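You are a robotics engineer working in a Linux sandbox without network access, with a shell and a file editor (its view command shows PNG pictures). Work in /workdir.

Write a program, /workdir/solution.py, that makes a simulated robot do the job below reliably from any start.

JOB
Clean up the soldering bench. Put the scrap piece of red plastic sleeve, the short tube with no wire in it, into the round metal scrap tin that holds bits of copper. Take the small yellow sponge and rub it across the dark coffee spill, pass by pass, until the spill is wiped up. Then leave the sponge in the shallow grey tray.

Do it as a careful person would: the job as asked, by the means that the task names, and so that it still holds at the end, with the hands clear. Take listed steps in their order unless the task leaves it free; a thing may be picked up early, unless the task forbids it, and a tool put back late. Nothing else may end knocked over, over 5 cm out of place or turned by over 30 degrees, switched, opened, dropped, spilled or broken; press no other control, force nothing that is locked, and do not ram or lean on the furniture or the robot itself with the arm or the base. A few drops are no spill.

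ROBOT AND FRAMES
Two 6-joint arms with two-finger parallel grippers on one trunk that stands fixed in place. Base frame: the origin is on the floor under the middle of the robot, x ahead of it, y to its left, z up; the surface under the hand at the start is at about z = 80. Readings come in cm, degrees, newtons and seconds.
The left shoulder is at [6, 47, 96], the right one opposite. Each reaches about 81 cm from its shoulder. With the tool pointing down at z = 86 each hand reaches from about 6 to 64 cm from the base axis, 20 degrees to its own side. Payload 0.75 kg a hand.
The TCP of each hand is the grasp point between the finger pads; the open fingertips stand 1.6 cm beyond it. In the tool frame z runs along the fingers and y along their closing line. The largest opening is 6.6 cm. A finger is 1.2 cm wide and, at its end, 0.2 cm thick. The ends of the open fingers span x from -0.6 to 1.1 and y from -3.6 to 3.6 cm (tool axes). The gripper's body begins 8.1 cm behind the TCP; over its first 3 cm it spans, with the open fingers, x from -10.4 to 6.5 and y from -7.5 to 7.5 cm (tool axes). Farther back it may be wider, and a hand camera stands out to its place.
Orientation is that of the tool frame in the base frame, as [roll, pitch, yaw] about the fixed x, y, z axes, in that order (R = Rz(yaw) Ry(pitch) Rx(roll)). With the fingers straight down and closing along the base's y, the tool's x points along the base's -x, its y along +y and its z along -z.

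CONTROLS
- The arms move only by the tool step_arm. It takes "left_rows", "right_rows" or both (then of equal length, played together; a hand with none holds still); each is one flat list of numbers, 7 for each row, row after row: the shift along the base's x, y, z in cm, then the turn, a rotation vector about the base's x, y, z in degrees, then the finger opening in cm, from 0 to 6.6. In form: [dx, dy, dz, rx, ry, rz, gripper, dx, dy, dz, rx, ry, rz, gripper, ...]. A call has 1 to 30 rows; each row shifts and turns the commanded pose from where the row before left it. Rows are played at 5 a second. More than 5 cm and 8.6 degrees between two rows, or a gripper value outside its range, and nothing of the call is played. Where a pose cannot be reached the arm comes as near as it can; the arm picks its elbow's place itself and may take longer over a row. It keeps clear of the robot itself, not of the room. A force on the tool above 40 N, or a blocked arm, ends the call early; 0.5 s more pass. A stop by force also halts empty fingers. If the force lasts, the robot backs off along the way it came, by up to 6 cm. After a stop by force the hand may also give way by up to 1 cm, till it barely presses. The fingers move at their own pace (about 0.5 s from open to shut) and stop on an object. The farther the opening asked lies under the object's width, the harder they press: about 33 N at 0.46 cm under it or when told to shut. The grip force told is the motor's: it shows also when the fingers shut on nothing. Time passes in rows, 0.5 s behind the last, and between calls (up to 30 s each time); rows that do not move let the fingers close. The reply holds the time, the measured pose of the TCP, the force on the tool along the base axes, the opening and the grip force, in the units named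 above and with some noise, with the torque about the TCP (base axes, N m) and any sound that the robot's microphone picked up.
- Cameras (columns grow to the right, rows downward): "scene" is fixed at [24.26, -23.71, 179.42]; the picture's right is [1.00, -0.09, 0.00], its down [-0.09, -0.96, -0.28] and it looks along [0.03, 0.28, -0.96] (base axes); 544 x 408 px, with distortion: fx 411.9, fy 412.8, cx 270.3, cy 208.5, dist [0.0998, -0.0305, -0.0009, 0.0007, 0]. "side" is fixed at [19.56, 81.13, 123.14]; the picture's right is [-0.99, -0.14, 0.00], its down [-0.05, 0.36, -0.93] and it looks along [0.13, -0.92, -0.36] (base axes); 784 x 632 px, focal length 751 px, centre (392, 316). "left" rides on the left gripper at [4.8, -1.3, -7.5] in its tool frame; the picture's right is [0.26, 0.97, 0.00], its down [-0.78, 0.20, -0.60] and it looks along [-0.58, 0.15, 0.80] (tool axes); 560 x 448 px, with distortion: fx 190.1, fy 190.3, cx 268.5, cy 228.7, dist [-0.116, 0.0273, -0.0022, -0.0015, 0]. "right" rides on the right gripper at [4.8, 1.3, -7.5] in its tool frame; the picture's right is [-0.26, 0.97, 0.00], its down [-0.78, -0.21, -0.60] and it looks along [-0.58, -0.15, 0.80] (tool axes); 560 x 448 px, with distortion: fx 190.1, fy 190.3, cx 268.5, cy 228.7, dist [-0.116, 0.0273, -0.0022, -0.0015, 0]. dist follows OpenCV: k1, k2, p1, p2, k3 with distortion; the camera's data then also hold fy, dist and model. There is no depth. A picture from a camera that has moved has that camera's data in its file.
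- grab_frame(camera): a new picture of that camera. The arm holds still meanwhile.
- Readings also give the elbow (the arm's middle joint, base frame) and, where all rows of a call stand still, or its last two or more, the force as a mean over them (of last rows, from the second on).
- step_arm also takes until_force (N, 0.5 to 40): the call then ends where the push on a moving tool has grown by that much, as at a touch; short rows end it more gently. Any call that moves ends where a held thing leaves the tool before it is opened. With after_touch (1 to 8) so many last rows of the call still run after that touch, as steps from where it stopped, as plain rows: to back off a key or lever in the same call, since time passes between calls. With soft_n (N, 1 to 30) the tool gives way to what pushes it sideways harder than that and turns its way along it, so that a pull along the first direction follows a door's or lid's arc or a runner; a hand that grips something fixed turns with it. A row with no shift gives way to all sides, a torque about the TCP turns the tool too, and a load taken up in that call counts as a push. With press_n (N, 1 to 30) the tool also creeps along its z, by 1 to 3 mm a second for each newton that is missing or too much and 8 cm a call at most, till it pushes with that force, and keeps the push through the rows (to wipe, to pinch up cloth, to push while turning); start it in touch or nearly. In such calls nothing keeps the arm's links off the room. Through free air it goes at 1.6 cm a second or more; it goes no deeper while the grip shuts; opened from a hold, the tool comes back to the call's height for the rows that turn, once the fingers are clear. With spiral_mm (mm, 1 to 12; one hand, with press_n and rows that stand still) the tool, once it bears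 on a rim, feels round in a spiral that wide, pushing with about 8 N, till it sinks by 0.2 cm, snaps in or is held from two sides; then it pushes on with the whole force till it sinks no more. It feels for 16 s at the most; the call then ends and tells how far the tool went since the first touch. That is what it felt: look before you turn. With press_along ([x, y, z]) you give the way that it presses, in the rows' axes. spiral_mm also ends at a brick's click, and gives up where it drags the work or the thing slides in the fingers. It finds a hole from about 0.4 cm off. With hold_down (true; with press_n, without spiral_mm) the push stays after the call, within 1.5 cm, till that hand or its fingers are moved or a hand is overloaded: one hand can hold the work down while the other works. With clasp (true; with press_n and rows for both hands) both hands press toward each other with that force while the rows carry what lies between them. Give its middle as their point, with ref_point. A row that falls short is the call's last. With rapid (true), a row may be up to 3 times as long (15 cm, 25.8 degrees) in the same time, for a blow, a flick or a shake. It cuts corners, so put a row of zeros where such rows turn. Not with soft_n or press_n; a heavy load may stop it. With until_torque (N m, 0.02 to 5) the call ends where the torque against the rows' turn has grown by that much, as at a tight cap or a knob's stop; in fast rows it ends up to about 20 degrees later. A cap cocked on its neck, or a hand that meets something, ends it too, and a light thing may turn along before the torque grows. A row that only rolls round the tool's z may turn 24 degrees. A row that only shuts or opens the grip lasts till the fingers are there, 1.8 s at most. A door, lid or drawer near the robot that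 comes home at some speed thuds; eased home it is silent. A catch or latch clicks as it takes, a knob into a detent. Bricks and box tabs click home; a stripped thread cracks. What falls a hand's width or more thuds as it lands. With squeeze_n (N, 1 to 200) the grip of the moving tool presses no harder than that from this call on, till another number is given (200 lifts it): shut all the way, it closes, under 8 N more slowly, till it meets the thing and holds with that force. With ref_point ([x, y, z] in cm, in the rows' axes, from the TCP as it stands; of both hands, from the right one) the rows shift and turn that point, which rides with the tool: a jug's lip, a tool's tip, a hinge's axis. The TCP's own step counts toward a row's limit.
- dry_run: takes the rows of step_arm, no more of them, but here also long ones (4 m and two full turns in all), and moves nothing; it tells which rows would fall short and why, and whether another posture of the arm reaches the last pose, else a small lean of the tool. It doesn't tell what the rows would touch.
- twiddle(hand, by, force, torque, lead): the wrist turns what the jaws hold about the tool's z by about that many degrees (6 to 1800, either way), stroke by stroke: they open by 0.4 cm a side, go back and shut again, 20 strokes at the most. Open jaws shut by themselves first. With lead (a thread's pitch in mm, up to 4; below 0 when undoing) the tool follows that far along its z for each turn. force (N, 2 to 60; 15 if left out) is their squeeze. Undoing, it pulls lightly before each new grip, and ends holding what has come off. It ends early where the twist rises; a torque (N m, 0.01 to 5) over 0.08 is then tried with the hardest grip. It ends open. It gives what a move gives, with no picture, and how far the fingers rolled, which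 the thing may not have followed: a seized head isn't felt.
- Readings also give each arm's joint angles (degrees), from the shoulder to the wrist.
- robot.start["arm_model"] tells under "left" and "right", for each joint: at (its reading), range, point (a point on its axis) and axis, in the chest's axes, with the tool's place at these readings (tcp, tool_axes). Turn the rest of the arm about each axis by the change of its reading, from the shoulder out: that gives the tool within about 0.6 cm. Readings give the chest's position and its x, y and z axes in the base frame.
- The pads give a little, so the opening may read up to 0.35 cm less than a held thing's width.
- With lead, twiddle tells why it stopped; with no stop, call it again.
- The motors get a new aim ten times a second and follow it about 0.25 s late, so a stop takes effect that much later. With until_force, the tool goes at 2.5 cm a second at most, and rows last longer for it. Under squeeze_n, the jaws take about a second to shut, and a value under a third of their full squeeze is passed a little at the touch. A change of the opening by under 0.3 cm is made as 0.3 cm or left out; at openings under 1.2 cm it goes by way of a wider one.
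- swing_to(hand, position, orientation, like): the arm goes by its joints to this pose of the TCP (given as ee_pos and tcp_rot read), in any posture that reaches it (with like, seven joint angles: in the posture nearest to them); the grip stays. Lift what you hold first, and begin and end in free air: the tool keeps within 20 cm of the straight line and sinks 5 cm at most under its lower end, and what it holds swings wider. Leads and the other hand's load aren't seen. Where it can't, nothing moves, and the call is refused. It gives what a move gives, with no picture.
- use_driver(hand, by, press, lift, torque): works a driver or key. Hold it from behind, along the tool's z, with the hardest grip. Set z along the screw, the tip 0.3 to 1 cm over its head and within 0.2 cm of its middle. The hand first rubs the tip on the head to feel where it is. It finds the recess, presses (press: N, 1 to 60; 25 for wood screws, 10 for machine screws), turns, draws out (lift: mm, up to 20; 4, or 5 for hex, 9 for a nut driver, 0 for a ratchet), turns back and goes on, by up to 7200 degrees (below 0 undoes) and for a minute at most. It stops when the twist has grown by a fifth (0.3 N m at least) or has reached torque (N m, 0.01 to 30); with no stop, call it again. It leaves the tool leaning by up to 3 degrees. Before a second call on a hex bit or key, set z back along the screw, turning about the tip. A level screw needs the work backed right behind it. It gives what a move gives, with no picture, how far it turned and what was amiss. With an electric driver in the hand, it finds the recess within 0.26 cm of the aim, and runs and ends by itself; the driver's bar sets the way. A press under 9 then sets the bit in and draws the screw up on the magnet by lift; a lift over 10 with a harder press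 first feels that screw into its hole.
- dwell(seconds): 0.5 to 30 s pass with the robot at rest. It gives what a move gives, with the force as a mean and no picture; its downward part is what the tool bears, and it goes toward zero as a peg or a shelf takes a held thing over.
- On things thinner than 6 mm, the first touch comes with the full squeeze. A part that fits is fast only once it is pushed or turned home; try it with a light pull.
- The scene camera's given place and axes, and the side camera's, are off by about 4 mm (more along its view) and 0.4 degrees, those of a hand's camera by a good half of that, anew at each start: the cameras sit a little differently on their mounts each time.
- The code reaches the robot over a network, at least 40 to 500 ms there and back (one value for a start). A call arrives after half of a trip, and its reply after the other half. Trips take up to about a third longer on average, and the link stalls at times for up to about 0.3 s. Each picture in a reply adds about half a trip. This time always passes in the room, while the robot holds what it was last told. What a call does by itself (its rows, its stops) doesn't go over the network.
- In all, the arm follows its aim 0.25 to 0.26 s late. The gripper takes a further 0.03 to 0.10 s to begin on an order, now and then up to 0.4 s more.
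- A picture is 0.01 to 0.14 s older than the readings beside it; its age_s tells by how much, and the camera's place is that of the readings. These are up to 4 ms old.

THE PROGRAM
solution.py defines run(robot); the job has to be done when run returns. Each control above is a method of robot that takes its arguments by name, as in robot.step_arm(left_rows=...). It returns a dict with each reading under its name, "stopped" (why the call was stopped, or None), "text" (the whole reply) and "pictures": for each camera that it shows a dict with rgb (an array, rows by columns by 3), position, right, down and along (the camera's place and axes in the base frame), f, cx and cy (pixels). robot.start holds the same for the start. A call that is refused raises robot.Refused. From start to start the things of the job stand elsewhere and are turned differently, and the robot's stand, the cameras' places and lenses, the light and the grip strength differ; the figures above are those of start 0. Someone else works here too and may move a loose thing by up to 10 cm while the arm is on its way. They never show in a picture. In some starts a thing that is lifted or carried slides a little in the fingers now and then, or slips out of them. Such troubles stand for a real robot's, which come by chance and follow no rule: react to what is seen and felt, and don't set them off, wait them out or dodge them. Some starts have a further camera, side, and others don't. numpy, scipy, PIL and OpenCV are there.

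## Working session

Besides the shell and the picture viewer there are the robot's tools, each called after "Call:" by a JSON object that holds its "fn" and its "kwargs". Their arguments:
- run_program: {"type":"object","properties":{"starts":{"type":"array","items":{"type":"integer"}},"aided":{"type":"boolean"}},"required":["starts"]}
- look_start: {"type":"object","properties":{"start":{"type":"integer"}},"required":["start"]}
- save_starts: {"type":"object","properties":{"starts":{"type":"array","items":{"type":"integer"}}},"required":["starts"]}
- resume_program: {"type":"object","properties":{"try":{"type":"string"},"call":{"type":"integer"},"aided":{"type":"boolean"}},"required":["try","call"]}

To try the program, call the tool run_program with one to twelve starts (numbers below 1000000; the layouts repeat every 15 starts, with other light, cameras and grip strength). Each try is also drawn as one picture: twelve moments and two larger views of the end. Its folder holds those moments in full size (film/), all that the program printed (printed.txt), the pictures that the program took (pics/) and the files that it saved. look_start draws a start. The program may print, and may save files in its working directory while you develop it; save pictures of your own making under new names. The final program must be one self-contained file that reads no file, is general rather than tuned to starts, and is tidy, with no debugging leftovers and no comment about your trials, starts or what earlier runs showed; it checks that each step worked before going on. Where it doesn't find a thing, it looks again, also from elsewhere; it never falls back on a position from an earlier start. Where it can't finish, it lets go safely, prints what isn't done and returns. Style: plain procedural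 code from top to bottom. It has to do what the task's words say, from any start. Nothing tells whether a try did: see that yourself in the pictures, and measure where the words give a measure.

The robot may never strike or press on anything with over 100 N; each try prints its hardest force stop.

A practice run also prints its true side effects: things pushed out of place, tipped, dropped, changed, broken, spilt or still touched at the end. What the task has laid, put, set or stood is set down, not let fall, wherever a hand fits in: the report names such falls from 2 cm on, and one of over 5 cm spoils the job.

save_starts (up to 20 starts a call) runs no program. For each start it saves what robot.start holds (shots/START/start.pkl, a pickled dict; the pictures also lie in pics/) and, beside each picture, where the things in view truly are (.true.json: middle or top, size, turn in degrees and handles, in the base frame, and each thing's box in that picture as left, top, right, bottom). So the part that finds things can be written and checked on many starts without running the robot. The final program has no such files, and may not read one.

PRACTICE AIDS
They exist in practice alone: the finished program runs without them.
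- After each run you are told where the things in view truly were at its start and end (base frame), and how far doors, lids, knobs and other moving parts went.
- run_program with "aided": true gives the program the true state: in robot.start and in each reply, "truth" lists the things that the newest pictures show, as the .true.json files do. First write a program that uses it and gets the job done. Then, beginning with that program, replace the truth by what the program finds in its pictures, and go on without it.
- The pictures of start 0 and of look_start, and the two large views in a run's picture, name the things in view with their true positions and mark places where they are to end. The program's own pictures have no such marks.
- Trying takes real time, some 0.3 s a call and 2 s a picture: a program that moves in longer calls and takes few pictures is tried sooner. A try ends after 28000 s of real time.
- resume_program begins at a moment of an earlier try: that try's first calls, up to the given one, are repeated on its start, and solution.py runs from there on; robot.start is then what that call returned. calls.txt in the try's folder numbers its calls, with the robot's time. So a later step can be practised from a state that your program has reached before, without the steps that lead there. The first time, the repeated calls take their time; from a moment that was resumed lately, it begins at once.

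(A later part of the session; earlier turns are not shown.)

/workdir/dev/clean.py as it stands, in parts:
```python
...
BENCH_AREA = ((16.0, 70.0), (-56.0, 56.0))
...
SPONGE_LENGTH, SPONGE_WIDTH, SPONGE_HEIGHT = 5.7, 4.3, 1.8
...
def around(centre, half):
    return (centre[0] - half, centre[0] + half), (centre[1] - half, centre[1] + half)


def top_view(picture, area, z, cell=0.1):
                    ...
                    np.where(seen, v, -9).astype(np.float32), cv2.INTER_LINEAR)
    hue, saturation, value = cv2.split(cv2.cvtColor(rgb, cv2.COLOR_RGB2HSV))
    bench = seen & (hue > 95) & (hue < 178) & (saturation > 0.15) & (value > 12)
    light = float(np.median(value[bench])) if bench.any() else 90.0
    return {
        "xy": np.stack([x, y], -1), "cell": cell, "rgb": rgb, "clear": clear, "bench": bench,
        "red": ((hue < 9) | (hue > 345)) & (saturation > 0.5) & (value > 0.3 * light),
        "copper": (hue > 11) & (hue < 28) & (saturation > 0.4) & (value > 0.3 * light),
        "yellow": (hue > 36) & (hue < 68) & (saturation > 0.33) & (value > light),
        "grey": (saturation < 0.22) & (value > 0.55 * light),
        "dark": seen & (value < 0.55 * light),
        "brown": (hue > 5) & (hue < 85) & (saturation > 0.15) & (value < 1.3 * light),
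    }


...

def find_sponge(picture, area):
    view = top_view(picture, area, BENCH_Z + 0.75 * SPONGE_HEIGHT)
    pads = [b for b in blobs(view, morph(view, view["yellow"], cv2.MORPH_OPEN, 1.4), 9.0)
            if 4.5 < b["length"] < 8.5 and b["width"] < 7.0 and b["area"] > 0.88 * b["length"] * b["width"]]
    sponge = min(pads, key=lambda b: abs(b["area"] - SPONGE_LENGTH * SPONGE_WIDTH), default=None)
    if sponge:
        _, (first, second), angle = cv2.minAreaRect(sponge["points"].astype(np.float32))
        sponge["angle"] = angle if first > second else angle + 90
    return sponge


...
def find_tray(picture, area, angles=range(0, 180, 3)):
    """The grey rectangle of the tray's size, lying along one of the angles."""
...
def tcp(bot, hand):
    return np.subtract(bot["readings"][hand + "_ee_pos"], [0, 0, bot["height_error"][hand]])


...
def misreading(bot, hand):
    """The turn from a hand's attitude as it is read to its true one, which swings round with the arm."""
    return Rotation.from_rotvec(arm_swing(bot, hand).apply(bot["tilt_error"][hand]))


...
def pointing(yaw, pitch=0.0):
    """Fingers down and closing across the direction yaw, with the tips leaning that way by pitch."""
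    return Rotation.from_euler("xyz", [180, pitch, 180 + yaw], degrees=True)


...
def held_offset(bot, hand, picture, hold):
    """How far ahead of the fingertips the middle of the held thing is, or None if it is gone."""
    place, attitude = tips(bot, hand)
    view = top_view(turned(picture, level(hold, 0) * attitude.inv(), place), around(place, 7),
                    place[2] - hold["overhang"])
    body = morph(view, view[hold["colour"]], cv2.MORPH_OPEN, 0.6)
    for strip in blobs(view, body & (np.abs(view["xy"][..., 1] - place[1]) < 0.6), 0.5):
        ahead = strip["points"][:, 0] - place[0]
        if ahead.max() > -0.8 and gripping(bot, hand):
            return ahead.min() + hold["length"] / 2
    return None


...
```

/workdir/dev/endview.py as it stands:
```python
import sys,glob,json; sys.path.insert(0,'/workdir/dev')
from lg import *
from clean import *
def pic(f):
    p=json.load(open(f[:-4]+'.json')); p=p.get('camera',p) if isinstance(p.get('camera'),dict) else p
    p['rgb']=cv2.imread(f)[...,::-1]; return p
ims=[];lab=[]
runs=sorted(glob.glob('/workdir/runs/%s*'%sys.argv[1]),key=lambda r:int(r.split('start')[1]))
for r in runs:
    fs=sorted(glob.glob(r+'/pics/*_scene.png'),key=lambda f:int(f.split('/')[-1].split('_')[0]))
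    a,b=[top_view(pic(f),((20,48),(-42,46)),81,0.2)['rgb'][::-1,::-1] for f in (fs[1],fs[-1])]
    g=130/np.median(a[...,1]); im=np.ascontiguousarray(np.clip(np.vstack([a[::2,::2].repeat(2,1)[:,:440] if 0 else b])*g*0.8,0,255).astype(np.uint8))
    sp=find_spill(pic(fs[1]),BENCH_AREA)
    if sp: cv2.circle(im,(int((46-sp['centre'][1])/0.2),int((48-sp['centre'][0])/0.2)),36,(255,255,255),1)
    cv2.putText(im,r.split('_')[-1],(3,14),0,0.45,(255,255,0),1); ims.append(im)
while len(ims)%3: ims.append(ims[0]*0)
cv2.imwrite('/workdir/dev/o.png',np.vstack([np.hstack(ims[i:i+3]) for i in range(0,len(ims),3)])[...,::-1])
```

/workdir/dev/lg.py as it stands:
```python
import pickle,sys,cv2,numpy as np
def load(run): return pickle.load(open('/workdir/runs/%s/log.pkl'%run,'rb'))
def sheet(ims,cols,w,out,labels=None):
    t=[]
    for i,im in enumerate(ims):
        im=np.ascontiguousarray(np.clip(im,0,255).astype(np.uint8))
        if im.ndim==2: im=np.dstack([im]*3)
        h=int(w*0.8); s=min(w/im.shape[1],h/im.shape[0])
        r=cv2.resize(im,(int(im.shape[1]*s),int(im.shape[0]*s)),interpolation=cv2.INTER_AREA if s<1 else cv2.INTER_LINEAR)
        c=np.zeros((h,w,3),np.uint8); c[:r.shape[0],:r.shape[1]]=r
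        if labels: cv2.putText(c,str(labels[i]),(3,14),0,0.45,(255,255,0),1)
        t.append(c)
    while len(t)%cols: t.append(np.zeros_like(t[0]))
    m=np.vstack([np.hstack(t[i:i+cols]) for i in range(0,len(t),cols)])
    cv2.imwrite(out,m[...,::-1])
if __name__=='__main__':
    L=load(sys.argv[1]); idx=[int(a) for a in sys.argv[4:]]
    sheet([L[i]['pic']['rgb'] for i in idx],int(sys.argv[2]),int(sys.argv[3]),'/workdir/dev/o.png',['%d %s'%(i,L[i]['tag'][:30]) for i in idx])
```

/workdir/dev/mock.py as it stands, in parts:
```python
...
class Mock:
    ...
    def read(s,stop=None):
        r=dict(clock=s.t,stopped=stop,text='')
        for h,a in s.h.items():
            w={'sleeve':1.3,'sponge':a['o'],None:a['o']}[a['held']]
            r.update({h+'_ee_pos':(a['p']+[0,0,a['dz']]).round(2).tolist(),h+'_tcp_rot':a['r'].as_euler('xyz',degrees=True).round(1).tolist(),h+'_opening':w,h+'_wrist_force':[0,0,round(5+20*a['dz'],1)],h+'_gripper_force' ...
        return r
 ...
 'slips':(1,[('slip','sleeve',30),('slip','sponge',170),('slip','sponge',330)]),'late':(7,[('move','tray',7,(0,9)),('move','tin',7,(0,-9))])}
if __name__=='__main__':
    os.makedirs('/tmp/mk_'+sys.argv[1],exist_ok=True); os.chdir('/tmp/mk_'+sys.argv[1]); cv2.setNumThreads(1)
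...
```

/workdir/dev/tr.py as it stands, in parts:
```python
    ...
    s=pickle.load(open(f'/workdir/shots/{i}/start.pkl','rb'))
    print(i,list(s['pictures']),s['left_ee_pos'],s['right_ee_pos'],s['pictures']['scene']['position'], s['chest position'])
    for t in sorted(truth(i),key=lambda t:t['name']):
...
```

Call:
{"fn": "run_program", "kwargs": {"starts": [72,73,74,20014,31209,48151,500012,777780,901207,123461,654321,250010], "aided": false}}

```text
start 72: the program ran to its end; ended at 335 s after 216 calls; force stops 0; side effects: none; picture: runs/014_start72/film.png
truly, at the start (base frame, cm): insulating sleeve middle [44.0, -9.6, 80.7], turned -58.0 degrees; scrap tin middle [27.7, -12.5, 82.5], turned 53.0 degrees; tip sponge middle [52.0, 19.0, 80.9]; cooling tray middle [33.0, 28.0, 83.0], turned 0.0 degrees; copper cable lug middle [28.7, -13.2, 80.9], turned 53.0 degrees; copper cable lug middle [26.8, -11.7, 80.9], turned 53.0 degrees; circuit board middle [52.1, -8.0, 80.7], turned -90.0 degrees; circuit board middle [51.9, 3.1, 80.7], turned -89.0 degrees; unstripped lead middle [51.2, -25.0, 80.8], turned -92.0 degrees; unstripped lead middle [54.9, -25.2, 80.8], turned -90.0 degrees; stripped lead middle [59.5, -6.0, 80.8], turned -87.0 degrees; unstripped lead middle [59.0, -25.1, 80.8], turned -89.0 degrees; unstripped lead middle [62.9, -25.1, 80.8], turned -94.0 degrees; brass wool tip cleaner middle [69.0, -4.0, 81.6], turned -90.0 degrees; terminated lead middle [51.0, -45.1, 80.8], turned -89.0 degrees; long-nose pliers middle [28.8, 50.3, 80.7], turned -82.0 degrees
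truly, at the end (base frame, cm): insulating sleeve middle [27.6, -12.7, 81.7], turned -126.0 degrees; scrap tin middle [27.7, -12.5, 82.5], turned 54.0 degrees; tip sponge middle [33.2, 27.7, 83.2]; cooling tray middle [32.6, 28.3, 83.0], turned 2.0 degrees; long-nose pliers middle [28.8, 50.3, 80.7], turned -82.0 degrees; terminated lead middle [51.0, -45.1, 80.8], turned -89.0 degrees; ribbon jumper middle [50.8, -64.9, 80.4], turned -91.0 degrees; terminated lead middle [55.2, -45.0, 80.8], turned -92.0 degrees; ribbon jumper middle [55.1, -65.1, 80.4], turned -86.0 degrees; gland nut middle [52.0, -78.0, 84.5], turned -80.0 degrees; ultrasonic splicer emergency stop middle [27.0, 90.0, 85.8], slid to 0.0 (shut 0.0, open 0.8); terminated lead middle [58.9, -45.2, 80.8], turned -88.0 degrees
truly, parts that move: ultrasonic splicer emergency stop slides from 0 (shut) to 8 (open) mm: 0 at the start, 0 to 0 on the way, 0 at the end; soldering station temp dial turns from 0 (shut) to 140 (open) degrees: 70 at the start, 70 to 70 on the way, 70 at the end; soldering station power switch turns from -7 (shut) to 7 (open) degrees: -7 at the start, -7 to -7 on the way, -7 at the end

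start 73: the program ran to its end; ended at 352 s after 207 calls; force stops 0; side effects: none; picture: runs/014_start73/film.png
truly, at the start (base frame, cm): insulating sleeve middle [24.1, -9.5, 80.7], turned -5.0 degrees; scrap tin middle [33.5, -13.0, 82.5], turned 171.0 degrees; tip sponge middle [52.0, 19.0, 80.9]; cooling tray middle [33.0, 28.0, 83.0], turned 0.0 degrees; insulating tape roll middle [31.0, 29.0, 80.9], turned -147.0 degrees; copper cable lug middle [33.6, -11.8, 80.9], turned 171.0 degrees; copper cable lug middle [33.3, -14.2, 80.9], turned 171.0 degrees; hot air wand middle [72.0, 36.0, 85.6], turned 0.0 degrees; circuit board middle [52.1, -8.0, 80.7], turned -90.0 degrees; circuit board middle [51.9, 3.1, 80.7], turned -89.0 degrees; long-nose pliers middle [28.8, 50.3, 80.7], turned -82.0 degrees; hot air wand cord middle [64.4, 46.9, 81.0]; unstripped lead middle [51.2, -25.0, 80.8], turned -92.0 degrees; soldering iron cord middle [70.8, 15.1, 81.0]; stripped lead middle [59.5, -6.0, 80.8], turned -87.0 degrees; unstripped lead middle [54.9, -25.2, 80.8], turned -90.0 degrees
truly, at the end (base frame, cm): insulating sleeve middle [33.2, -13.5, 81.9], turned 56.0 degrees; scrap tin middle [33.5, -13.0, 82.5], turned 171.0 degrees; tip sponge middle [33.2, 27.9, 83.2]; cooling tray middle [32.6, 28.3, 83.0], turned -1.0 degrees; long-nose pliers middle [28.8, 50.3, 80.7], turned -82.0 degrees; insulating tape roll middle [31.0, 29.0, 80.9], turned -147.0 degrees; terminated lead middle [51.0, -45.1, 80.8], turned -89.0 degrees; ribbon jumper middle [50.8, -64.9, 80.4], turned -91.0 degrees; terminated lead middle [55.2, -45.0, 80.8], turned -92.0 degrees; ribbon jumper middle [55.1, -65.1, 80.4], turned -86.0 degrees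; gland nut middle [52.0, -78.0, 84.5], turned -80.0 degrees; terminated lead middle [58.9, -45.2, 80.8], turned -88.0 degrees
truly, parts that move: sample bench second drawer slides from 0 (shut) to 320 (open) mm: 0 at the start, 0 to 0 on the way, 0 at the end; ultrasonic splicer emergency stop slides from 0 (shut) to 8 (open) mm: 0 at the start, 0 to 0 on the way, 0 at the end; soldering station temp dial turns from 0 (shut) to 140 (open) degrees: 70 at the start, 70 to 70 on the way, 70 at the end; soldering station power switch turns from -7 (shut) to 7 (open) degrees: -7 at the start, -7 to -7 on the way, -7 at the end

start 74: the program ran to its end; ended at 295 s after 195 calls; force stops 0; side effects: none; picture: runs/014_start74/film.png
truly, at the start (base frame, cm): insulating sleeve middle [41.7, -3.6, 80.7], turned -37.0 degrees; scrap tin middle [30.1, -14.7, 82.5], turned -144.0 degrees; tip sponge middle [52.0, 19.0, 80.9]; cooling tray middle [33.0, 28.0, 83.0], turned 0.0 degrees; copper cable lug middle [29.4, -13.8, 80.9], turned -144.0 degrees; copper cable lug middle [30.8, -15.7, 80.9], turned -144.0 degrees; circuit board middle [52.1, -8.0, 80.7], turned -90.0 degrees; circuit board middle [51.9, 3.1, 80.7], turned -89.0 degrees; unstripped lead middle [51.2, -25.0, 80.8], turned -92.0 degrees; stripped lead middle [59.5, -6.0, 80.8], turned -87.0 degrees; unstripped lead middle [54.9, -25.2, 80.8], turned -90.0 degrees; long-nose pliers middle [28.8, 50.3, 80.7], turned -82.0 degrees; hot air wand middle [72.0, 36.0, 85.6], turned 0.0 degrees; unstripped lead middle [59.0, -25.1, 80.8], turned -89.0 degrees; hot air wand cord middle [64.4, 46.9, 81.0]; sample bench second drawer middle [35.2, -18.2, 66.6], slid to 0.0 (shut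 0.0, open 32.0)
truly, at the end (base frame, cm): insulating sleeve middle [29.9, -15.1, 81.3], turned 38.0 degrees; scrap tin middle [30.1, -14.7, 82.5], turned -144.0 degrees; tip sponge middle [33.1, 27.9, 83.2]; cooling tray middle [32.6, 28.3, 83.0], turned -1.0 degrees; long-nose pliers middle [28.8, 50.3, 80.7], turned -82.0 degrees; terminated lead middle [51.0, -45.1, 80.8], turned -89.0 degrees; ribbon jumper middle [50.8, -64.9, 80.4], turned -91.0 degrees; terminated lead middle [55.2, -45.0, 80.8], turned -92.0 degrees; ribbon jumper middle [55.1, -65.1, 80.4], turned -86.0 degrees; gland nut middle [52.0, -78.0, 84.5], turned -80.0 degrees
truly, parts that move: sample bench second drawer slides from 0 (shut) to 320 (open) mm: 0 at the start, 0 to 0 on the way, 0 at the end; ultrasonic splicer emergency stop slides from 0 (shut) to 8 (open) mm: 0 at the start, 0 to 0 on the way, 0 at the end; soldering station temp dial turns from 0 (shut) to 140 (open) degrees: 70 at the start, 70 to 70 on the way, 70 at the end; sample bench first drawer slides from 0 (shut) to 320 (open) mm: 0 at the start, 0 to 0 on the way, 0 at the end; soldering station power switch turns from -7 (shut) to 7 (open) degrees: -7 at the start, -7 to -7 on the way, -7 at the end

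start 20014: the program ran to its end; ended at 327 s after 199 calls; force stops 0; side effects: none; picture: runs/014_start20014/film.png
truly, at the start (base frame, cm): insulating sleeve middle [38.6, -11.6, 80.7], turned -22.0 degrees; scrap tin middle [26.5, -28.6, 82.5], turned 174.0 degrees; tip sponge middle [52.0, 14.0, 80.9]; cooling tray middle [33.0, 23.0, 83.0], turned 0.0 degrees; copper cable lug middle [26.6, -27.4, 80.9], turned 174.0 degrees; circuit board middle [52.1, -13.0, 80.7], turned -90.0 degrees; copper cable lug middle [26.3, -29.8, 80.9], turned 174.0 degrees; circuit board middle [51.9, -1.9, 80.7], turned -89.0 degrees; insulating tape roll middle [31.0, 24.0, 80.9], turned -147.0 degrees; unstripped lead middle [51.2, -30.0, 80.8], turned -92.0 degrees; stripped lead middle [59.5, -11.0, 80.8], turned -87.0 degrees; unstripped lead middle [54.9, -30.2, 80.8], turned -90.0 degrees; unstripped lead middle [59.0, -30.1, 80.8], turned -89.0 degrees; unstripped lead middle [62.9, -30.1, 80.8], turned -94.0 degrees; brass wool tip cleaner middle [69.0, -9.0, 81.6], turned -90.0 degrees
truly, at the end (base frame, cm): insulating sleeve middle [26.3, -29.1, 81.9], turned 42.0 degrees; scrap tin middle [26.5, -28.6, 82.5], turned 174.0 degrees; tip sponge middle [31.5, 23.5, 83.2]; cooling tray middle [32.6, 23.5, 83.0], turned 1.0 degrees; long-nose pliers middle [28.8, 45.3, 80.7], turned -82.0 degrees; copper cable lug middle [26.3, -30.2, 80.9], turned 172.0 degrees; copper cable lug middle [26.6, -27.4, 80.9], turned 174.0 degrees; terminated lead middle [51.0, -50.1, 80.8], turned -89.0 degrees; insulating tape roll middle [31.0, 24.0, 80.9], turned -147.0 degrees; terminated lead middle [55.2, -50.0, 80.8], turned -92.0 degrees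; ribbon jumper middle [50.8, -69.9, 80.4], turned -91.0 degrees; terminated lead middle [58.9, -50.2, 80.8], turned -88.0 degrees
truly, parts that move: ultrasonic splicer emergency stop slides from 0 (shut) to 8 (open) mm: 0 at the start, 0 to 0 on the way, 0 at the end; sample bench second drawer slides from 0 (shut) to 320 (open) mm: 0 at the start, 0 to 0 on the way, 0 at the end; soldering station temp dial turns from 0 (shut) to 140 (open) degrees: 70 at the start, 70 to 70 on the way, 70 at the end

start 31209: the program ran to its end; ended at 318 s after 202 calls; force stops 0; side effects: none; picture: runs/014_start31209/film.png
truly, at the start (base frame, cm): insulating sleeve middle [26.4, -5.8, 80.7], turned 134.0 degrees; scrap tin middle [36.9, -17.4, 82.5], turned 48.0 degrees; tip sponge middle [52.0, 24.0, 80.9]; cooling tray middle [33.0, 33.0, 83.0], turned 0.0 degrees; copper cable lug middle [36.0, -16.6, 80.9], turned 48.0 degrees; copper cable lug middle [37.8, -18.2, 80.9], turned 48.0 degrees; circuit board middle [52.1, -3.0, 80.7], turned -90.0 degrees; unstripped lead middle [51.2, -20.0, 80.8], turned -92.0 degrees; unstripped lead middle [54.9, -20.2, 80.8], turned -90.0 degrees; circuit board middle [51.9, 8.1, 80.7], turned -89.0 degrees; unstripped lead middle [59.0, -20.1, 80.8], turned -89.0 degrees; stripped lead middle [59.5, -1.0, 80.8], turned -87.0 degrees; unstripped lead middle [62.9, -20.1, 80.8], turned -94.0 degrees; terminated lead middle [51.0, -40.1, 80.8], turned -89.0 degrees; brass wool tip cleaner middle [69.0, 1.0, 81.6], turned -90.0 degrees; terminated lead middle [55.2, -40.0, 80.8], turned -92.0 degrees
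truly, at the end (base frame, cm): insulating sleeve middle [36.8, -17.6, 81.8], turned 42.0 degrees; scrap tin middle [36.9, -17.4, 82.5], turned 48.0 degrees; tip sponge middle [32.9, 33.4, 83.2]; cooling tray middle [32.6, 33.2, 83.0], turned 1.0 degrees; long-nose pliers middle [28.8, 55.3, 80.7], turned -82.0 degrees; ribbon jumper middle [50.8, -59.9, 80.4], turned -91.0 degrees; terminated lead middle [51.0, -40.1, 80.8], turned -89.0 degrees; gland nut middle [52.0, -73.0, 84.5], turned -80.0 degrees; ribbon jumper middle [55.1, -60.1, 80.4], turned -86.0 degrees; terminated lead middle [55.2, -40.0, 80.8], turned -92.0 degrees; cable gland middle [52.0, -73.0, 81.7], turned -80.0 degrees; sample bench third drawer middle [35.2, -62.8, 66.6], slid to 0.0 (shut 0.0, open 32.0)
truly, parts that move: soldering station temp dial turns from 0 (shut) to 140 (open) degrees: 70 at the start, 70 to 70 on the way, 70 at the end; soldering station power switch turns from -7 (shut) to 7 (open) degrees: -7 at the start, -7 to -7 on the way, -7 at the end; sample bench third drawer slides from 0 (shut) to 320 (open) mm: 0 at the start, 0 to 0 on the way, 0 at the end

start 48151: the program ran to its end; ended at 363 s after 200 calls; force stops 0; side effects: none; picture: runs/014_start48151/film.png
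truly, at the start (base frame, cm): insulating sleeve middle [31.2, -15.5, 80.7], turned 66.0 degrees; scrap tin middle [31.7, -25.9, 82.5], turned -144.0 degrees; tip sponge middle [57.0, 19.0, 80.9]; cooling tray middle [38.0, 28.0, 83.0], turned 0.0 degrees; copper cable lug middle [31.0, -25.0, 80.9], turned -144.0 degrees; copper cable lug middle [32.4, -26.9, 80.9], turned -144.0 degrees; circuit board middle [57.1, -8.0, 80.7], turned -90.0 degrees; unstripped lead middle [56.2, -25.0, 80.8], turned -92.0 degrees; circuit board middle [56.9, 3.1, 80.7], turned -89.0 degrees; unstripped lead middle [59.9, -25.2, 80.8], turned -90.0 degrees; stripped lead middle [64.5, -6.0, 80.8], turned -87.0 degrees; unstripped lead middle [64.0, -25.1, 80.8], turned -89.0 degrees; unstripped lead middle [67.9, -25.1, 80.8], turned -94.0 degrees
truly, at the end (base frame, cm): insulating sleeve middle [31.3, -26.2, 81.7], turned 38.0 degrees; scrap tin middle [31.7, -25.9, 82.5], turned -144.0 degrees; tip sponge middle [38.1, 28.0, 83.2]; cooling tray middle [37.6, 28.2, 83.0], turned 0.0 degrees; long-nose pliers middle [33.8, 50.3, 80.7], turned -82.0 degrees; copper cable lug middle [32.2, -27.1, 80.9], turned -144.0 degrees; copper cable lug middle [31.0, -24.9, 80.9], turned -144.0 degrees; terminated lead middle [56.0, -45.1, 80.8], turned -90.0 degrees; ribbon jumper middle [55.8, -64.9, 80.4], turned -91.0 degrees
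truly, parts that move: ultrasonic splicer emergency stop slides from 0 (shut) to 8 (open) mm: 0 at the start, 0 to 0 on the way, 0 at the end; sample bench second drawer slides from 0 (shut) to 320 (open) mm: 0 at the start, 0 to 0 on the way, 0 at the end; soldering station temp dial turns from 0 (shut) to 140 (open) degrees: 70 at the start, 70 to 70 on the way, 70 at the end; soldering station power switch turns from -7 (shut) to 7 (open) degrees: -7 at the start, -7 to -7 on the way, -7 at the end

start 500012: the program ran to its end; ended at 385 s after 206 calls; force stops 0; side effects: none; picture: runs/014_start500012/film.png
truly, at the start (base frame, cm): insulating sleeve middle [30.3, -8.4, 80.7], turned 44.0 degrees; scrap tin middle [45.5, -20.6, 82.5], turned -155.0 degrees; tip sponge middle [57.0, 19.0, 80.9]; cooling tray middle [38.0, 28.0, 83.0], turned 0.0 degrees; copper cable lug middle [45.0, -19.5, 80.9], turned -155.0 degrees; copper cable lug middle [46.0, -21.7, 80.9], turned -155.0 degrees; long-nose pliers middle [33.8, 50.3, 80.7], turned -82.0 degrees; circuit board middle [56.9, 3.1, 80.7], turned -89.0 degrees; sample bench first drawer middle [40.2, 31.3, 66.6], slid to 0.0 (shut 0.0, open 32.0); circuit board middle [57.1, -8.0, 80.7], turned -90.0 degrees; unstripped lead middle [56.2, -25.0, 80.8], turned -92.0 degrees
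truly, at the end (base frame, cm): insulating sleeve middle [45.2, -20.9, 81.5], turned 23.0 degrees; scrap tin middle [45.5, -20.6, 82.5], turned -155.0 degrees; tip sponge middle [37.8, 27.8, 83.2]; cooling tray middle [37.4, 28.4, 83.0], turned -1.0 degrees; long-nose pliers middle [33.8, 50.3, 80.7], turned -82.0 degrees; terminated lead middle [56.0, -45.1, 80.8], turned -89.0 degrees; ribbon jumper middle [55.8, -64.9, 80.4], turned -91.0 degrees
truly, parts that move: sample bench first drawer slides from 0 (shut) to 320 (open) mm: 0 at the start, 0 to 0 on the way, 0 at the end; ultrasonic splicer emergency stop slides from 0 (shut) to 8 (open) mm: 0 at the start, 0 to 0 on the way, 0 at the end; sample bench second drawer slides from 0 (shut) to 320 (open) mm: 0 at the start, 0 to 0 on the way, 0 at the end; soldering station temp dial turns from 0 (shut) to 140 (open) degrees: 70 at the start, 70 to 70 on the way, 70 at the end; soldering station power switch turns from -7 (shut) to 7 (open) degrees: -7 at the start, -7 to -7 on the way, -7 at the end; hot air station air dial turns from 0 (shut) to 140 (open) degrees: 0 at the start, 0 to 0 on the way, 0 at the end

start 777780: the program ran to its end; ended at 344 s after 206 calls; force stops 0; side effects: none; picture: runs/014_start777780/film.png
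truly, at the start (base frame, cm): insulating sleeve middle [43.6, -22.6, 80.7], turned -60.0 degrees; scrap tin middle [29.9, -26.8, 82.5], turned 165.0 degrees; tip sponge middle [52.0, 19.0, 80.9]; cooling tray middle [33.0, 28.0, 83.0], turned 0.0 degrees; copper cable lug middle [30.2, -25.6, 80.9], turned 165.0 degrees; copper cable lug middle [29.5, -27.9, 80.9], turned 165.0 degrees; circuit board middle [52.1, -8.0, 80.7], turned -90.0 degrees; unstripped lead middle [51.2, -25.0, 80.8], turned -92.0 degrees; circuit board middle [51.9, 3.1, 80.7], turned -89.0 degrees; unstripped lead middle [54.9, -25.2, 80.8], turned -90.0 degrees; stripped lead middle [59.5, -6.0, 80.8], turned -87.0 degrees; unstripped lead middle [59.0, -25.1, 80.8], turned -89.0 degrees; unstripped lead middle [62.9, -25.1, 80.8], turned -94.0 degrees; terminated lead middle [51.0, -45.1, 80.8], turned -89.0 degrees; long-nose pliers middle [28.8, 50.3, 80.7], turned -82.0 degrees; brass wool tip cleaner middle [69.0, -4.0, 81.6], turned -90.0 degrees
truly, at the end (base frame, cm): insulating sleeve middle [29.5, -27.1, 81.9], turned -145.0 degrees; scrap tin middle [29.9, -26.8, 82.5], turned 165.0 degrees; tip sponge middle [33.1, 28.0, 83.2]; cooling tray middle [32.5, 28.4, 83.0], turned 0.0 degrees; long-nose pliers middle [28.8, 50.3, 80.7], turned -82.0 degrees; copper cable lug middle [29.6, -27.9, 80.9], turned 165.0 degrees; copper cable lug middle [30.0, -25.8, 80.9], turned 165.0 degrees; terminated lead middle [51.0, -45.1, 80.8], turned -89.0 degrees; ribbon jumper middle [50.8, -64.9, 80.4], turned -91.0 degrees; terminated lead middle [55.2, -45.0, 80.8], turned -92.0 degrees; ribbon jumper middle [55.1, -65.1, 80.4], turned -86.0 degrees; terminated lead middle [58.9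, -45.2, 80.8], turned -88.0 degrees; gland nut middle [52.0, -78.0, 84.5], turned -80.0 degrees
truly, parts that move: soldering station temp dial turns from 0 (shut) to 140 (open) degrees: 70 at the start, 70 to 70 on the way, 70 at the end; soldering station power switch turns from -7 (shut) to 7 (open) degrees: -7 at the start, -7 to -7 on the way, -7 at the end

start 901207: the program ran to its end; ended at 316 s after 206 calls; force stops 0; side effects: none; picture: runs/014_start901207/film.png
truly, at the start (base frame, cm): insulating sleeve middle [29.3, -4.9, 80.7], turned 130.0 degrees; scrap tin middle [32.7, -32.5, 82.5], turned 115.0 degrees; tip sponge middle [57.0, 19.0, 80.9]; cooling tray middle [38.0, 28.0, 83.0], turned 0.0 degrees; copper cable lug middle [33.8, -31.9, 80.9], turned 115.0 degrees; copper cable lug middle [31.6, -33.0, 80.9], turned 115.0 degrees; circuit board middle [56.9, 3.1, 80.7], turned -89.0 degrees; sample bench first drawer middle [40.2, 31.3, 66.6], slid to 0.0 (shut 0.0, open 32.0); circuit board middle [57.1, -8.0, 80.7], turned -90.0 degrees; unstripped lead middle [56.2, -25.0, 80.8], turned -92.0 degrees; long-nose pliers middle [33.8, 50.3, 80.7], turned -82.0 degrees; sample bench second drawer middle [40.2, -18.3, 66.6], slid to 0.0 (shut 0.0, open 32.0); unstripped lead middle [59.9, -25.2, 80.8], turned -90.0 degrees; stripped lead middle [64.5, -6.0, 80.8], turned -87.0 degrees
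truly, at the end (base frame, cm): insulating sleeve middle [32.7, -32.9, 82.1], turned 21.0 degrees; scrap tin middle [32.7, -32.5, 82.5], turned 115.0 degrees; tip sponge middle [38.4, 27.9, 83.2]; cooling tray middle [37.5, 28.3, 83.0], turned -1.0 degrees; long-nose pliers middle [33.8, 50.3, 80.7], turned -82.0 degrees; copper cable lug middle [31.6, -33.0, 80.9], turned 115.0 degrees; copper cable lug middle [33.5, -32.1, 80.9], turned 115.0 degrees; terminated lead middle [56.0, -45.1, 80.8], turned -89.0 degrees; ribbon jumper middle [55.8, -64.9, 80.4], turned -91.0 degrees
truly, parts that move: sample bench first drawer slides from 0 (shut) to 320 (open) mm: 0 at the start, 0 to 0 on the way, 0 at the end; sample bench second drawer slides from 0 (shut) to 320 (open) mm: 0 at the start, 0 to 0 on the way, 0 at the end; ultrasonic splicer emergency stop slides from 0 (shut) to 8 (open) mm: 0 at the start, 0 to 0 on the way, 0 at the end; soldering station temp dial turns from 0 (shut) to 140 (open) degrees: 70 at the start, 70 to 70 on the way, 70 at the end; soldering station power switch turns from -7 (shut) to 7 (open) degrees: -7 at the start, -7 to -7 on the way, -7 at the end; hot air station air dial turns from 0 (shut) to 140 (open) degrees: 0 at the start, 0 to 0 on the way, 0 at the end

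start 123461: the program ran to its end; ended at 296 s after 193 calls; force stops 0; side effects: none; picture: runs/014_start123461/film.png
truly, at the start (base frame, cm): insulating sleeve middle [46.7, -2.0, 80.7], turned -94.0 degrees; scrap tin middle [41.2, -23.6, 82.5], turned 167.0 degrees; tip sponge middle [57.0, 24.0, 80.9]; cooling tray middle [38.0, 33.0, 83.0], turned 0.0 degrees; copper cable lug middle [41.4, -22.4, 80.9], turned 167.0 degrees; copper cable lug middle [40.9, -24.8, 80.9], turned 167.0 degrees; circuit board middle [57.1, -3.0, 80.7], turned -90.0 degrees; unstripped lead middle [56.2, -20.0, 80.8], turned -92.0 degrees; circuit board middle [56.9, 8.1, 80.7], turned -89.0 degrees; unstripped lead middle [59.9, -20.2, 80.8], turned -90.0 degrees; stripped lead middle [64.5, -1.0, 80.8], turned -87.0 degrees; unstripped lead middle [64.0, -20.1, 80.8], turned -89.0 degrees; long-nose pliers middle [33.8, 55.3, 80.7], turned -82.0 degrees; unstripped lead middle [67.9, -20.1, 80.8], turned -94.0 degrees; terminated lead middle [56.0, -40.1, 80.8], turned -90.0 degrees
truly, at the end (base frame, cm): insulating sleeve middle [40.2, -24.0, 81.9], turned -146.0 degrees; scrap tin middle [40.7, -23.8, 82.5], turned 166.0 degrees; tip sponge middle [38.0, 33.1, 83.2]; cooling tray middle [37.7, 33.1, 83.0], turned 0.0 degrees; long-nose pliers middle [33.8, 55.3, 80.7], turned -82.0 degrees; copper cable lug middle [40.6, -25.2, 80.9], turned 166.0 degrees; ribbon jumper middle [55.8, -59.9, 80.4], turned -91.0 degrees; copper cable lug middle [40.9, -22.6, 80.9], turned 166.0 degrees; terminated lead middle [56.0, -40.1, 80.8], turned -90.0 degrees
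truly, parts that move: soldering station temp dial turns from 0 (shut) to 140 (open) degrees: 70 at the start, 70 to 70 on the way, 70 at the end; soldering station power switch turns from -7 (shut) to 7 (open) degrees: -7 at the start, -7 to -7 on the way, -7 at the end

start 654321: the program ran to its end; ended at 293 s after 203 calls; force stops 0; side effects: none; picture: runs/014_start654321/film.png
truly, at the start (base frame, cm): insulating sleeve middle [31.3, -10.5, 80.7], turned 28.0 degrees; scrap tin middle [34.0, -36.4, 82.5], turned -49.0 degrees; tip sponge middle [52.0, 14.0, 80.9]; cooling tray middle [33.0, 23.0, 83.0], turned 0.0 degrees; circuit board middle [52.1, -13.0, 80.7], turned -90.0 degrees; copper cable lug middle [34.9, -35.6, 80.9], turned -49.0 degrees; circuit board middle [51.9, -1.9, 80.7], turned -89.0 degrees; copper cable lug middle [33.1, -37.2, 80.9], turned -49.0 degrees; unstripped lead middle [51.2, -30.0, 80.8], turned -92.0 degrees; unstripped lead middle [54.9, -30.2, 80.8], turned -90.0 degrees; stripped lead middle [59.5, -11.0, 80.8], turned -87.0 degrees; unstripped lead middle [59.0, -30.1, 80.8], turned -89.0 degrees; unstripped lead middle [62.9, -30.1, 80.8], turned -94.0 degrees; long-nose pliers middle [28.8, 45.3, 80.7], turned -82.0 degrees; brass wool tip cleaner middle [69.0, -9.0, 81.6], turned -90.0 degrees; soldering iron cord middle [70.8, 10.1, 81.0]
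truly, at the end (base frame, cm): insulating sleeve middle [34.3, -37.3, 81.7], turned 25.0 degrees; scrap tin middle [34.0, -36.4, 82.5], turned -49.0 degrees; tip sponge middle [32.4, 22.8, 83.2]; cooling tray middle [32.6, 23.3, 83.0], turned -1.0 degrees; long-nose pliers middle [28.8, 45.3, 80.7], turned -82.0 degrees; copper cable lug middle [32.8, -37.2, 80.9], turned -49.0 degrees; copper cable lug middle [35.0, -35.6, 80.9], turned -49.0 degrees; terminated lead middle [51.0, -50.1, 80.8], turned -89.0 degrees; terminated lead middle [55.2, -50.0, 80.8], turned -92.0 degrees; ribbon jumper middle [50.8, -69.9, 80.4], turned -91.0 degrees; terminated lead middle [58.9, -50.2, 80.8], turned -88.0 degrees
truly, parts that move: soldering station temp dial turns from 0 (shut) to 140 (open) degrees: 70 at the start, 70 to 70 on the way, 70 at the end; soldering station power switch turns from -7 (shut) to 7 (open) degrees: -7 at the start, -7 to -7 on the way, -7 at the end

start 250010: the program ran to its end; ended at 311 s after 210 calls; force stops 0; side effects: none; picture: runs/014_start250010/film.png
truly, at the start (base frame, cm): insulating sleeve middle [44.9, -12.7, 80.7], turned 9.0 degrees; scrap tin middle [34.8, -21.9, 82.5], turned 43.0 degrees; tip sponge middle [52.0, 19.0, 80.9]; cooling tray middle [33.0, 28.0, 83.0], turned 0.0 degrees; copper cable lug middle [34.0, -21.0, 80.9], turned 43.0 degrees; copper cable lug middle [35.6, -22.8, 80.9], turned 43.0 degrees; circuit board middle [51.9, 3.1, 80.7], turned -89.0 degrees; circuit board middle [52.1, -8.0, 80.7], turned -90.0 degrees; unstripped lead middle [51.2, -25.0, 80.8], turned -92.0 degrees; unstripped lead middle [54.9, -25.2, 80.8], turned -90.0 degrees; stripped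 lead middle [59.5, -6.0, 80.8], turned -87.0 degrees; long-nose pliers middle [28.8, 50.3, 80.7], turned -82.0 degrees; unstripped lead middle [59.0, -25.1, 80.8], turned -89.0 degrees
truly, at the end (base frame, cm): insulating sleeve middle [34.4, -22.2, 81.7], turned 43.0 degrees; scrap tin middle [34.8, -21.9, 82.5], turned 43.0 degrees; tip sponge middle [30.1, 30.9, 83.2]; cooling tray middle [32.7, 28.4, 83.0], turned -2.0 degrees; long-nose pliers middle [28.8, 50.3, 80.7], turned -82.0 degrees; ribbon jumper middle [50.8, -64.9, 80.4], turned -91.0 degrees; copper cable lug middle [35.6, -22.9, 80.9], turned 43.0 degrees; copper cable lug middle [34.0, -21.0, 80.9], turned 43.0 degrees; ribbon jumper middle [55.1, -65.1, 80.4], turned -86.0 degrees
truly, parts that move: soldering station temp dial turns from 0 (shut) to 140 (open) degrees: 70 at the start, 70 to 70 on the way, 70 at the end; soldering station power switch turns from -7 (shut) to 7 (open) degrees: -7 at the start, -7 to -7 on the way, -7 at the end
```

```bash
cd /workdir && cmp solution.py dev/clean.py && echo "solution.py is the clean build" && python3 dev/endview.py 014; for r in runs/014_start*; do echo "$r printed=$(wc -c < $r/printed.txt) pics=$(ls $r/pics/*.png | wc -l) lefttool=$(grep -ac 'left the tool' $r/calls.txt)"; done; ls runs/014_start250010 runs/014_start250010/pics | grep -v json | tr '\n' ' '; echo; tail -32 runs/014_start250010/calls.txt | cut -c1-170
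```

```text
solution.py is the clean build
runs/014_start123461 printed=0 pics=21 lefttool=0
runs/014_start20014 printed=0 pics=21 lefttool=0
runs/014_start250010 printed=0 pics=21 lefttool=0
runs/014_start31209 printed=0 pics=21 lefttool=0
runs/014_start48151 printed=0 pics=21 lefttool=0
runs/014_start500012 printed=0 pics=21 lefttool=0
runs/014_start654321 printed=0 pics=21 lefttool=0
runs/014_start72 printed=0 pics=21 lefttool=0
runs/014_start73 printed=0 pics=21 lefttool=0
runs/014_start74 printed=0 pics=21 lefttool=0
runs/014_start777780 printed=0 pics=21 lefttool=0
runs/014_start901207 printed=0 pics=21 lefttool=0
runs/014_start250010: calls.txt film film.png pics printed.txt solution.py  runs/014_start250010/pics: 000_left.png 000_right.png 000_scene.png 000_side.png 004_scene.png 006_right.png 012_right.png 016_right.png 041_right.png 046_right.png 065_scene.png 066_scene.png 069_left.png 074_left.png 078_left.png 109_left.png 112_left.png 176_left.png 224_left.png 226_left.png 246_scene.png 
179 265.5 s step_arm
180 268.5 s step_arm
181 269.8 s step_arm
182 272.3 s step_arm
183 275.3 s step_arm
184 278.3 s step_arm
185 281.1 s step_arm
186 282.3 s step_arm
187 284.7 s step_arm
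188 285.6 s step_arm
189 285.7 s grab_frame
190 288.6 s step_arm
191 288.7 s grab_frame
192 290.9 s step_arm
193 292.5 s step_arm
194 293.7 s step_arm
195 294.8 s step_arm
196 295.8 s step_arm
197 296.6 s step_arm
198 297.4 s step_arm
199 298.3 s step_arm
200 299.1 s step_arm
201 299.9 s step_arm
202 300.8 s step_arm
203 301.6 s step_arm
204 302.4 s step_arm
205 303.2 s step_arm
206 304.0 s step_arm
207 306.3 s step_arm
208 308.7 s step_arm
209 311.0 s step_arm
210 311.1 s grab_frame
```

View /workdir/dev/o.png

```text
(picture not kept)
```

```bash
cd /workdir && cat > /tmp/t250.py <<'EOF'
import sys,json; sys.path.insert(0,'/workdir/dev')
from clean import *
r='/workdir/runs/014_start250010/pics/'
def pic(n):
    p=json.load(open(r+n+'.json')); p=p.get('camera',p) if isinstance(p.get('camera'),dict) else p
    p['rgb']=cv2.imread(r+n+'.png')[...,::-1]; return p
t=find_tray(pic('066_scene'),BENCH_AREA); print('scene tray',t)
for n in ('109_left','112_left','176_left','224_left','226_left'):
    p=pic(n); print(n,np.round(p['position'],1))
p=pic('226_left'); print('hand tray (uncorrected camera)',find_tray(p,around(t['centre'],24),t['angle']+np.arange(-18,19,3)))
ims=[cv2.resize(cv2.imread(r+n+'.png'),(420,336)) for n in ('109_left','176_left','226_left')]
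cv2.imwrite('/workdir/dev/o.png',np.hstack(ims))
EOF
python3 /tmp/t250.py
```

```text
scene tray {'centre': array([33.2, 26.8]), 'angle': 0, 'score': np.float32(0.87289244)}
109_left [49.2 25.7 96.6]
112_left [ 38.6  17.2 103.8]
176_left [ 38.3  17.3 102.8]
224_left [ 38.3  17.2 102.8]
226_left [ 24.4  31.4 102.8]
hand tray (uncorrected camera) {'centre': array([33. , 29.8]), 'angle': np.int64(0), 'score': np.float32(0.5335727)}
```

View /workdir/dev/o.png

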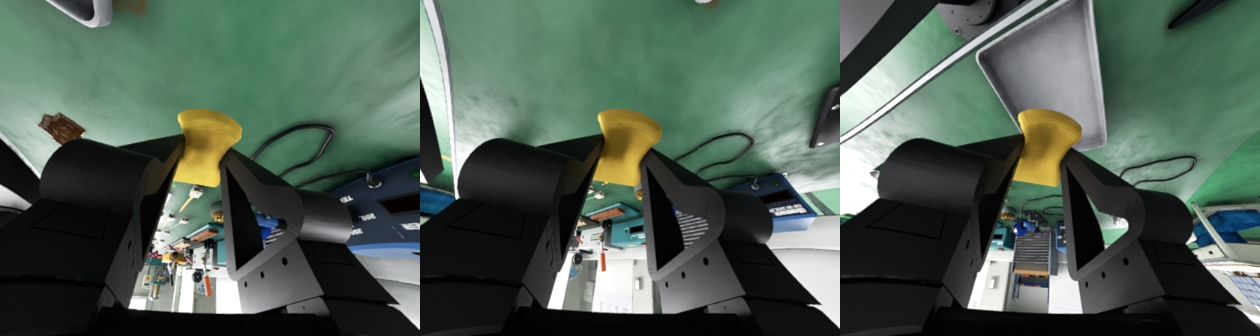

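```bash
cd /workdir && cat > dev/t_held.py <<'EOF'
"""Replay held_offset on the hand pictures of clean runs, with the hand pose worked back from the camera's."""
import sys,json,glob,importlib; sys.path.insert(0,'/workdir/dev')
import clean
from clean import *
def pic(f):
    p=json.load(open(f[:-4]+'.json')); p=p.get('camera',p) if isinstance(p.get('camera'),dict) else p
    p['rgb']=cv2.imread(f)[...,::-1]
    for k in ('position','right','down','along'): p[k]=np.array(p[k],float)
    return p
def axes(p): return np.array([p['right'],p['down'],p['along']]).T
def bot_at(run,p):
    C=np.array([[0.26,0.97,0.0],[-0.78,0.20,-0.60],[-0.58,0.15,0.80]]).T
    R=Rotation.from_matrix(axes(p))*Rotation.from_matrix(C).inv()
    ee=p['position']-R.apply([4.8,-1.3,-7.5])
    return {'readings':{'left_ee_pos':ee,'left_tcp_rot':R.as_euler('xyz',degrees=True),'left_gripper_force':2,'left_opening':2.6},
            'tilt_error':{'left':np.zeros(3)},'height_error':{'left':0.0}}
hold={'colour':'yellow','length':SPONGE_LENGTH,'overhang':0.55,'tilt':pointing(0,15)}
views=[]
orig=clean.top_view
def spy(*a,**k):
    v=orig(*a,**k); views.append(v); return v
clean.top_view=spy
if __name__=='__main__':
    tiles=[]
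    for run in sorted(glob.glob('/workdir/runs/01[1-5]_start*')):
        fs=sorted(glob.glob(run+'/pics/*_left.png'),key=lambda f:int(f.split('/')[-1].split('_')[0]))[-5:]
        out=[]
        for f in fs:
            p=pic(f); o=clean.held_offset(bot_at(run,p),'left',p,hold); out.append(None if o is None else round(float(o),1))
            if '250010' in run:
                v=views[-1]; a=np.clip(v['rgb'],0,255).astype(np.uint8); m=np.repeat(v[sys.argv[1] if len(sys.argv)>1 else 'yellow'][...,None],3,2).astype(np.uint8)*255
                tiles.append(np.vstack([a,m]))
                hsv=cv2.cvtColor(v['rgb'],cv2.COLOR_RGB2HSV); print('   light %.0f'%np.median(hsv[...,2][v['bench']]),'value along the middle',hsv[35:100:5,70,2].round().astype(int).tolist(),'hue',hsv[35:100:10,70,0].round().astype(int).tolist(),'sat',hsv[35:100:10,70,1].round(1).tolist())
        print(run.split('/')[-1],out)
    cv2.imwrite('/workdir/dev/o.png',np.hstack(tiles)[...,::-1])
EOF
python3 dev/t_held.py | cut -c1-260 | grep -v "^01[12]_"
```

```text
013_start60 [-0.1, -0.1, -0.1, -0.1, -0.1]
013_start61 [-0.8, -0.9, -0.8, -0.8, -0.9]
013_start62 [-0.6, -0.6, -0.6, -0.6, -0.5]
013_start63 [-0.6, -0.6, -0.6, -0.5, -0.5]
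013_start64 [-1.0, -1.0, -1.0, -1.0, -1.0]
013_start65 [-0.0, -0.1, -0.0, -0.0, -0.0]
013_start66 [-0.3, -0.4, -0.3, -0.3, -0.3]
013_start67 [-0.8, -0.8, -0.7, -0.7, -0.7]
013_start68 [-0.5, -0.5, -0.5, -0.4, -0.5]
013_start69 [-0.4, -0.4, -0.4, -0.4, -0.4]
013_start70 [-0.4, -0.5, -0.4, -0.4, -0.5]
013_start71 [-0.5, -0.6, -0.5, -0.5, -0.5]
014_start123461 [-0.8, -0.9, -0.8, -0.8, -0.9]
014_start20014 [-1.1, -1.1, -1.1, -1.0, -1.1]
   light 126 value along the middle [127, 121, 139, 181, 165, 141, 118, 111, 146, 171, 182, 193, 211] hue [142, 46, 44, 43, 43, 45, 47] sat [0.4000000059604645, 0.699999988079071, 0.699999988079071, 0.699999988079071, 0.699999988079071, 0.699999988079071, 0.60
   light 128 value along the middle [116, 117, 171, 186, 125, 109, 99, 104, 104, 108, 144, 186, 204] hue [143, 46, 43, 43, 43, 43, 47] sat [0.4000000059604645, 0.699999988079071, 0.699999988079071, 0.800000011920929, 0.800000011920929, 0.699999988079071, 0.699
   light 126 value along the middle [117, 116, 133, 157, 120, 107, 100, 98, 100, 110, 141, 176, 189] hue [142, 44, 43, 42, 42, 43, 45] sat [0.4000000059604645, 0.699999988079071, 0.699999988079071, 0.800000011920929, 0.800000011920929, 0.699999988079071, 0.699
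   light 116 value along the middle [107, 106, 122, 142, 110, 97, 89, 89, 91, 100, 132, 161, 175] hue [142, 44, 43, 42, 42, 42, 45] sat [0.4000000059604645, 0.699999988079071, 0.699999988079071, 0.800000011920929, 0.800000011920929, 0.699999988079071, 0.699999
   light 132 value along the middle [169, 155, 134, 149, 122, 111, 108, 115, 123, 132, 158, 175, 181] hue [227, 43, 43, 43, 43, 43, 44] sat [0.0, 0.699999988079071, 0.699999988079071, 0.699999988079071, 0.699999988079071, 0.699999988079071, 0.699999988079071]
014_start250010 [0.1, -0.0, 0.1, 0.1, 2.6]
014_start31209 [-0.1, -0.1, -0.1, -0.1, -0.1]
014_start48151 [-0.9, -1.0, -0.9, -0.9, -0.9]
014_start500012 [-0.5, -0.5, -0.4, -0.4, -0.4]
014_start654321 [-0.4, -0.6, -0.6, -0.5, -0.6]
014_start72 [-0.6, -0.7, -0.6, -0.6, -0.6]
014_start73 [-0.4, -0.4, -0.4, -0.4, -0.4]
014_start74 [-0.3, -0.3, -0.3, -0.3, -0.3]
014_start777780 [-0.2, -0.2, -0.2, -0.2, -0.2]
014_start901207 [-0.6, -0.7, -0.6, -0.6, -0.7]
```

```bash
cd /workdir && cat > /tmp/margin.py <<'EOF'
import sys; sys.path.insert(0,'/workdir/dev')
from t_held import *
src=open('/workdir/dev/clean.py').read()
assert src.count('(saturation > 0.33) & (value > light)')==1
mods={}
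for g in (1.0,0.8,0.6,0.45):
    ns={}; exec(src.replace('(saturation > 0.33) & (value > light)','(saturation > 0.33) & (value > %s * light)'%g),ns); mods[g]=ns
held=[];low=[];bench={g:[] for g in mods};scene={g:[] for g in mods}
for run in sorted(glob.glob('/workdir/runs/01[1-4]_start*')):
    key=lambda f:int(f.split('/')[-1].split('_')[0])
    fs=sorted(glob.glob(run+'/pics/*_left.png'),key=key)
    for f in fs[-5:]:
        p=pic(f); b=bot_at(run,p)
        held.append([m['held_offset'](b,'left',p,hold) for m in mods.values()])
        clean.held_offset(b,'left',p,hold); v=views[-1]; hsv=cv2.cvtColor(v['rgb'],cv2.COLOR_RGB2HSV)
        y=(hsv[...,0]>36)&(hsv[...,0]<68)&(hsv[...,1]>0.5); y[:,:64]=0; y[:,76:]=0; y[85:]=0
        low.append(np.percentile(hsv[...,2][y],5)/np.median(hsv[...,2][v['bench']]))
    for f in fs[1:4]:
        p=pic(f); rs={g:m['find_sponge'](p,around(p['position'][:2],22)) for g,m in mods.items()}
        for g in mods: bench[g].append(np.nan if not(rs[g] and rs[1.0]) else np.linalg.norm(rs[g]['centre']-rs[1.0]['centre']))
held=np.array(held,float); low=np.array(low)
print('darkest held sponge / bench: min %.2f  5%% %.2f  median %.2f'%(low.min(),np.percentile(low,5),np.median(low)))
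for i,g in enumerate(mods):
    d=np.abs(held[:,i]-held[:,2]); print(g,'held: none',np.isnan(held[:,i]).sum(),'of',len(held),'range %.1f %.1f'%(np.nanmin(held[:,i]),np.nanmax(held[:,i])),'differs >0.3 from 0.6:',(d>0.3).sum(),'| on bench: missed',np.isnan(bench[g]).sum(),'of',len(bench[g]),'shift max %.2f'%np.nanmax(bench[g]))
EOF
time python3 /tmp/margin.py
```

```text
darkest held sponge / bench: min 0.62  5% 0.71  median 0.82
1.0 held: none 0 of 210 range -1.3 2.6 differs >0.3 from 0.6: 2 | on bench: missed 0 of 126 shift max 0.00
0.8 held: none 0 of 210 range -1.3 1.4 differs >0.3 from 0.6: 0 | on bench: missed 0 of 126 shift max 0.09
0.6 held: none 0 of 210 range -1.3 1.4 differs >0.3 from 0.6: 0 | on bench: missed 0 of 126 shift max 0.21
0.45 held: none 0 of 210 range -1.3 1.4 differs >0.3 from 0.6: 0 | on bench: missed 0 of 126 shift max 0.23
real	0m20.362s
user	0m18.554s
sys	0m2.882s
```

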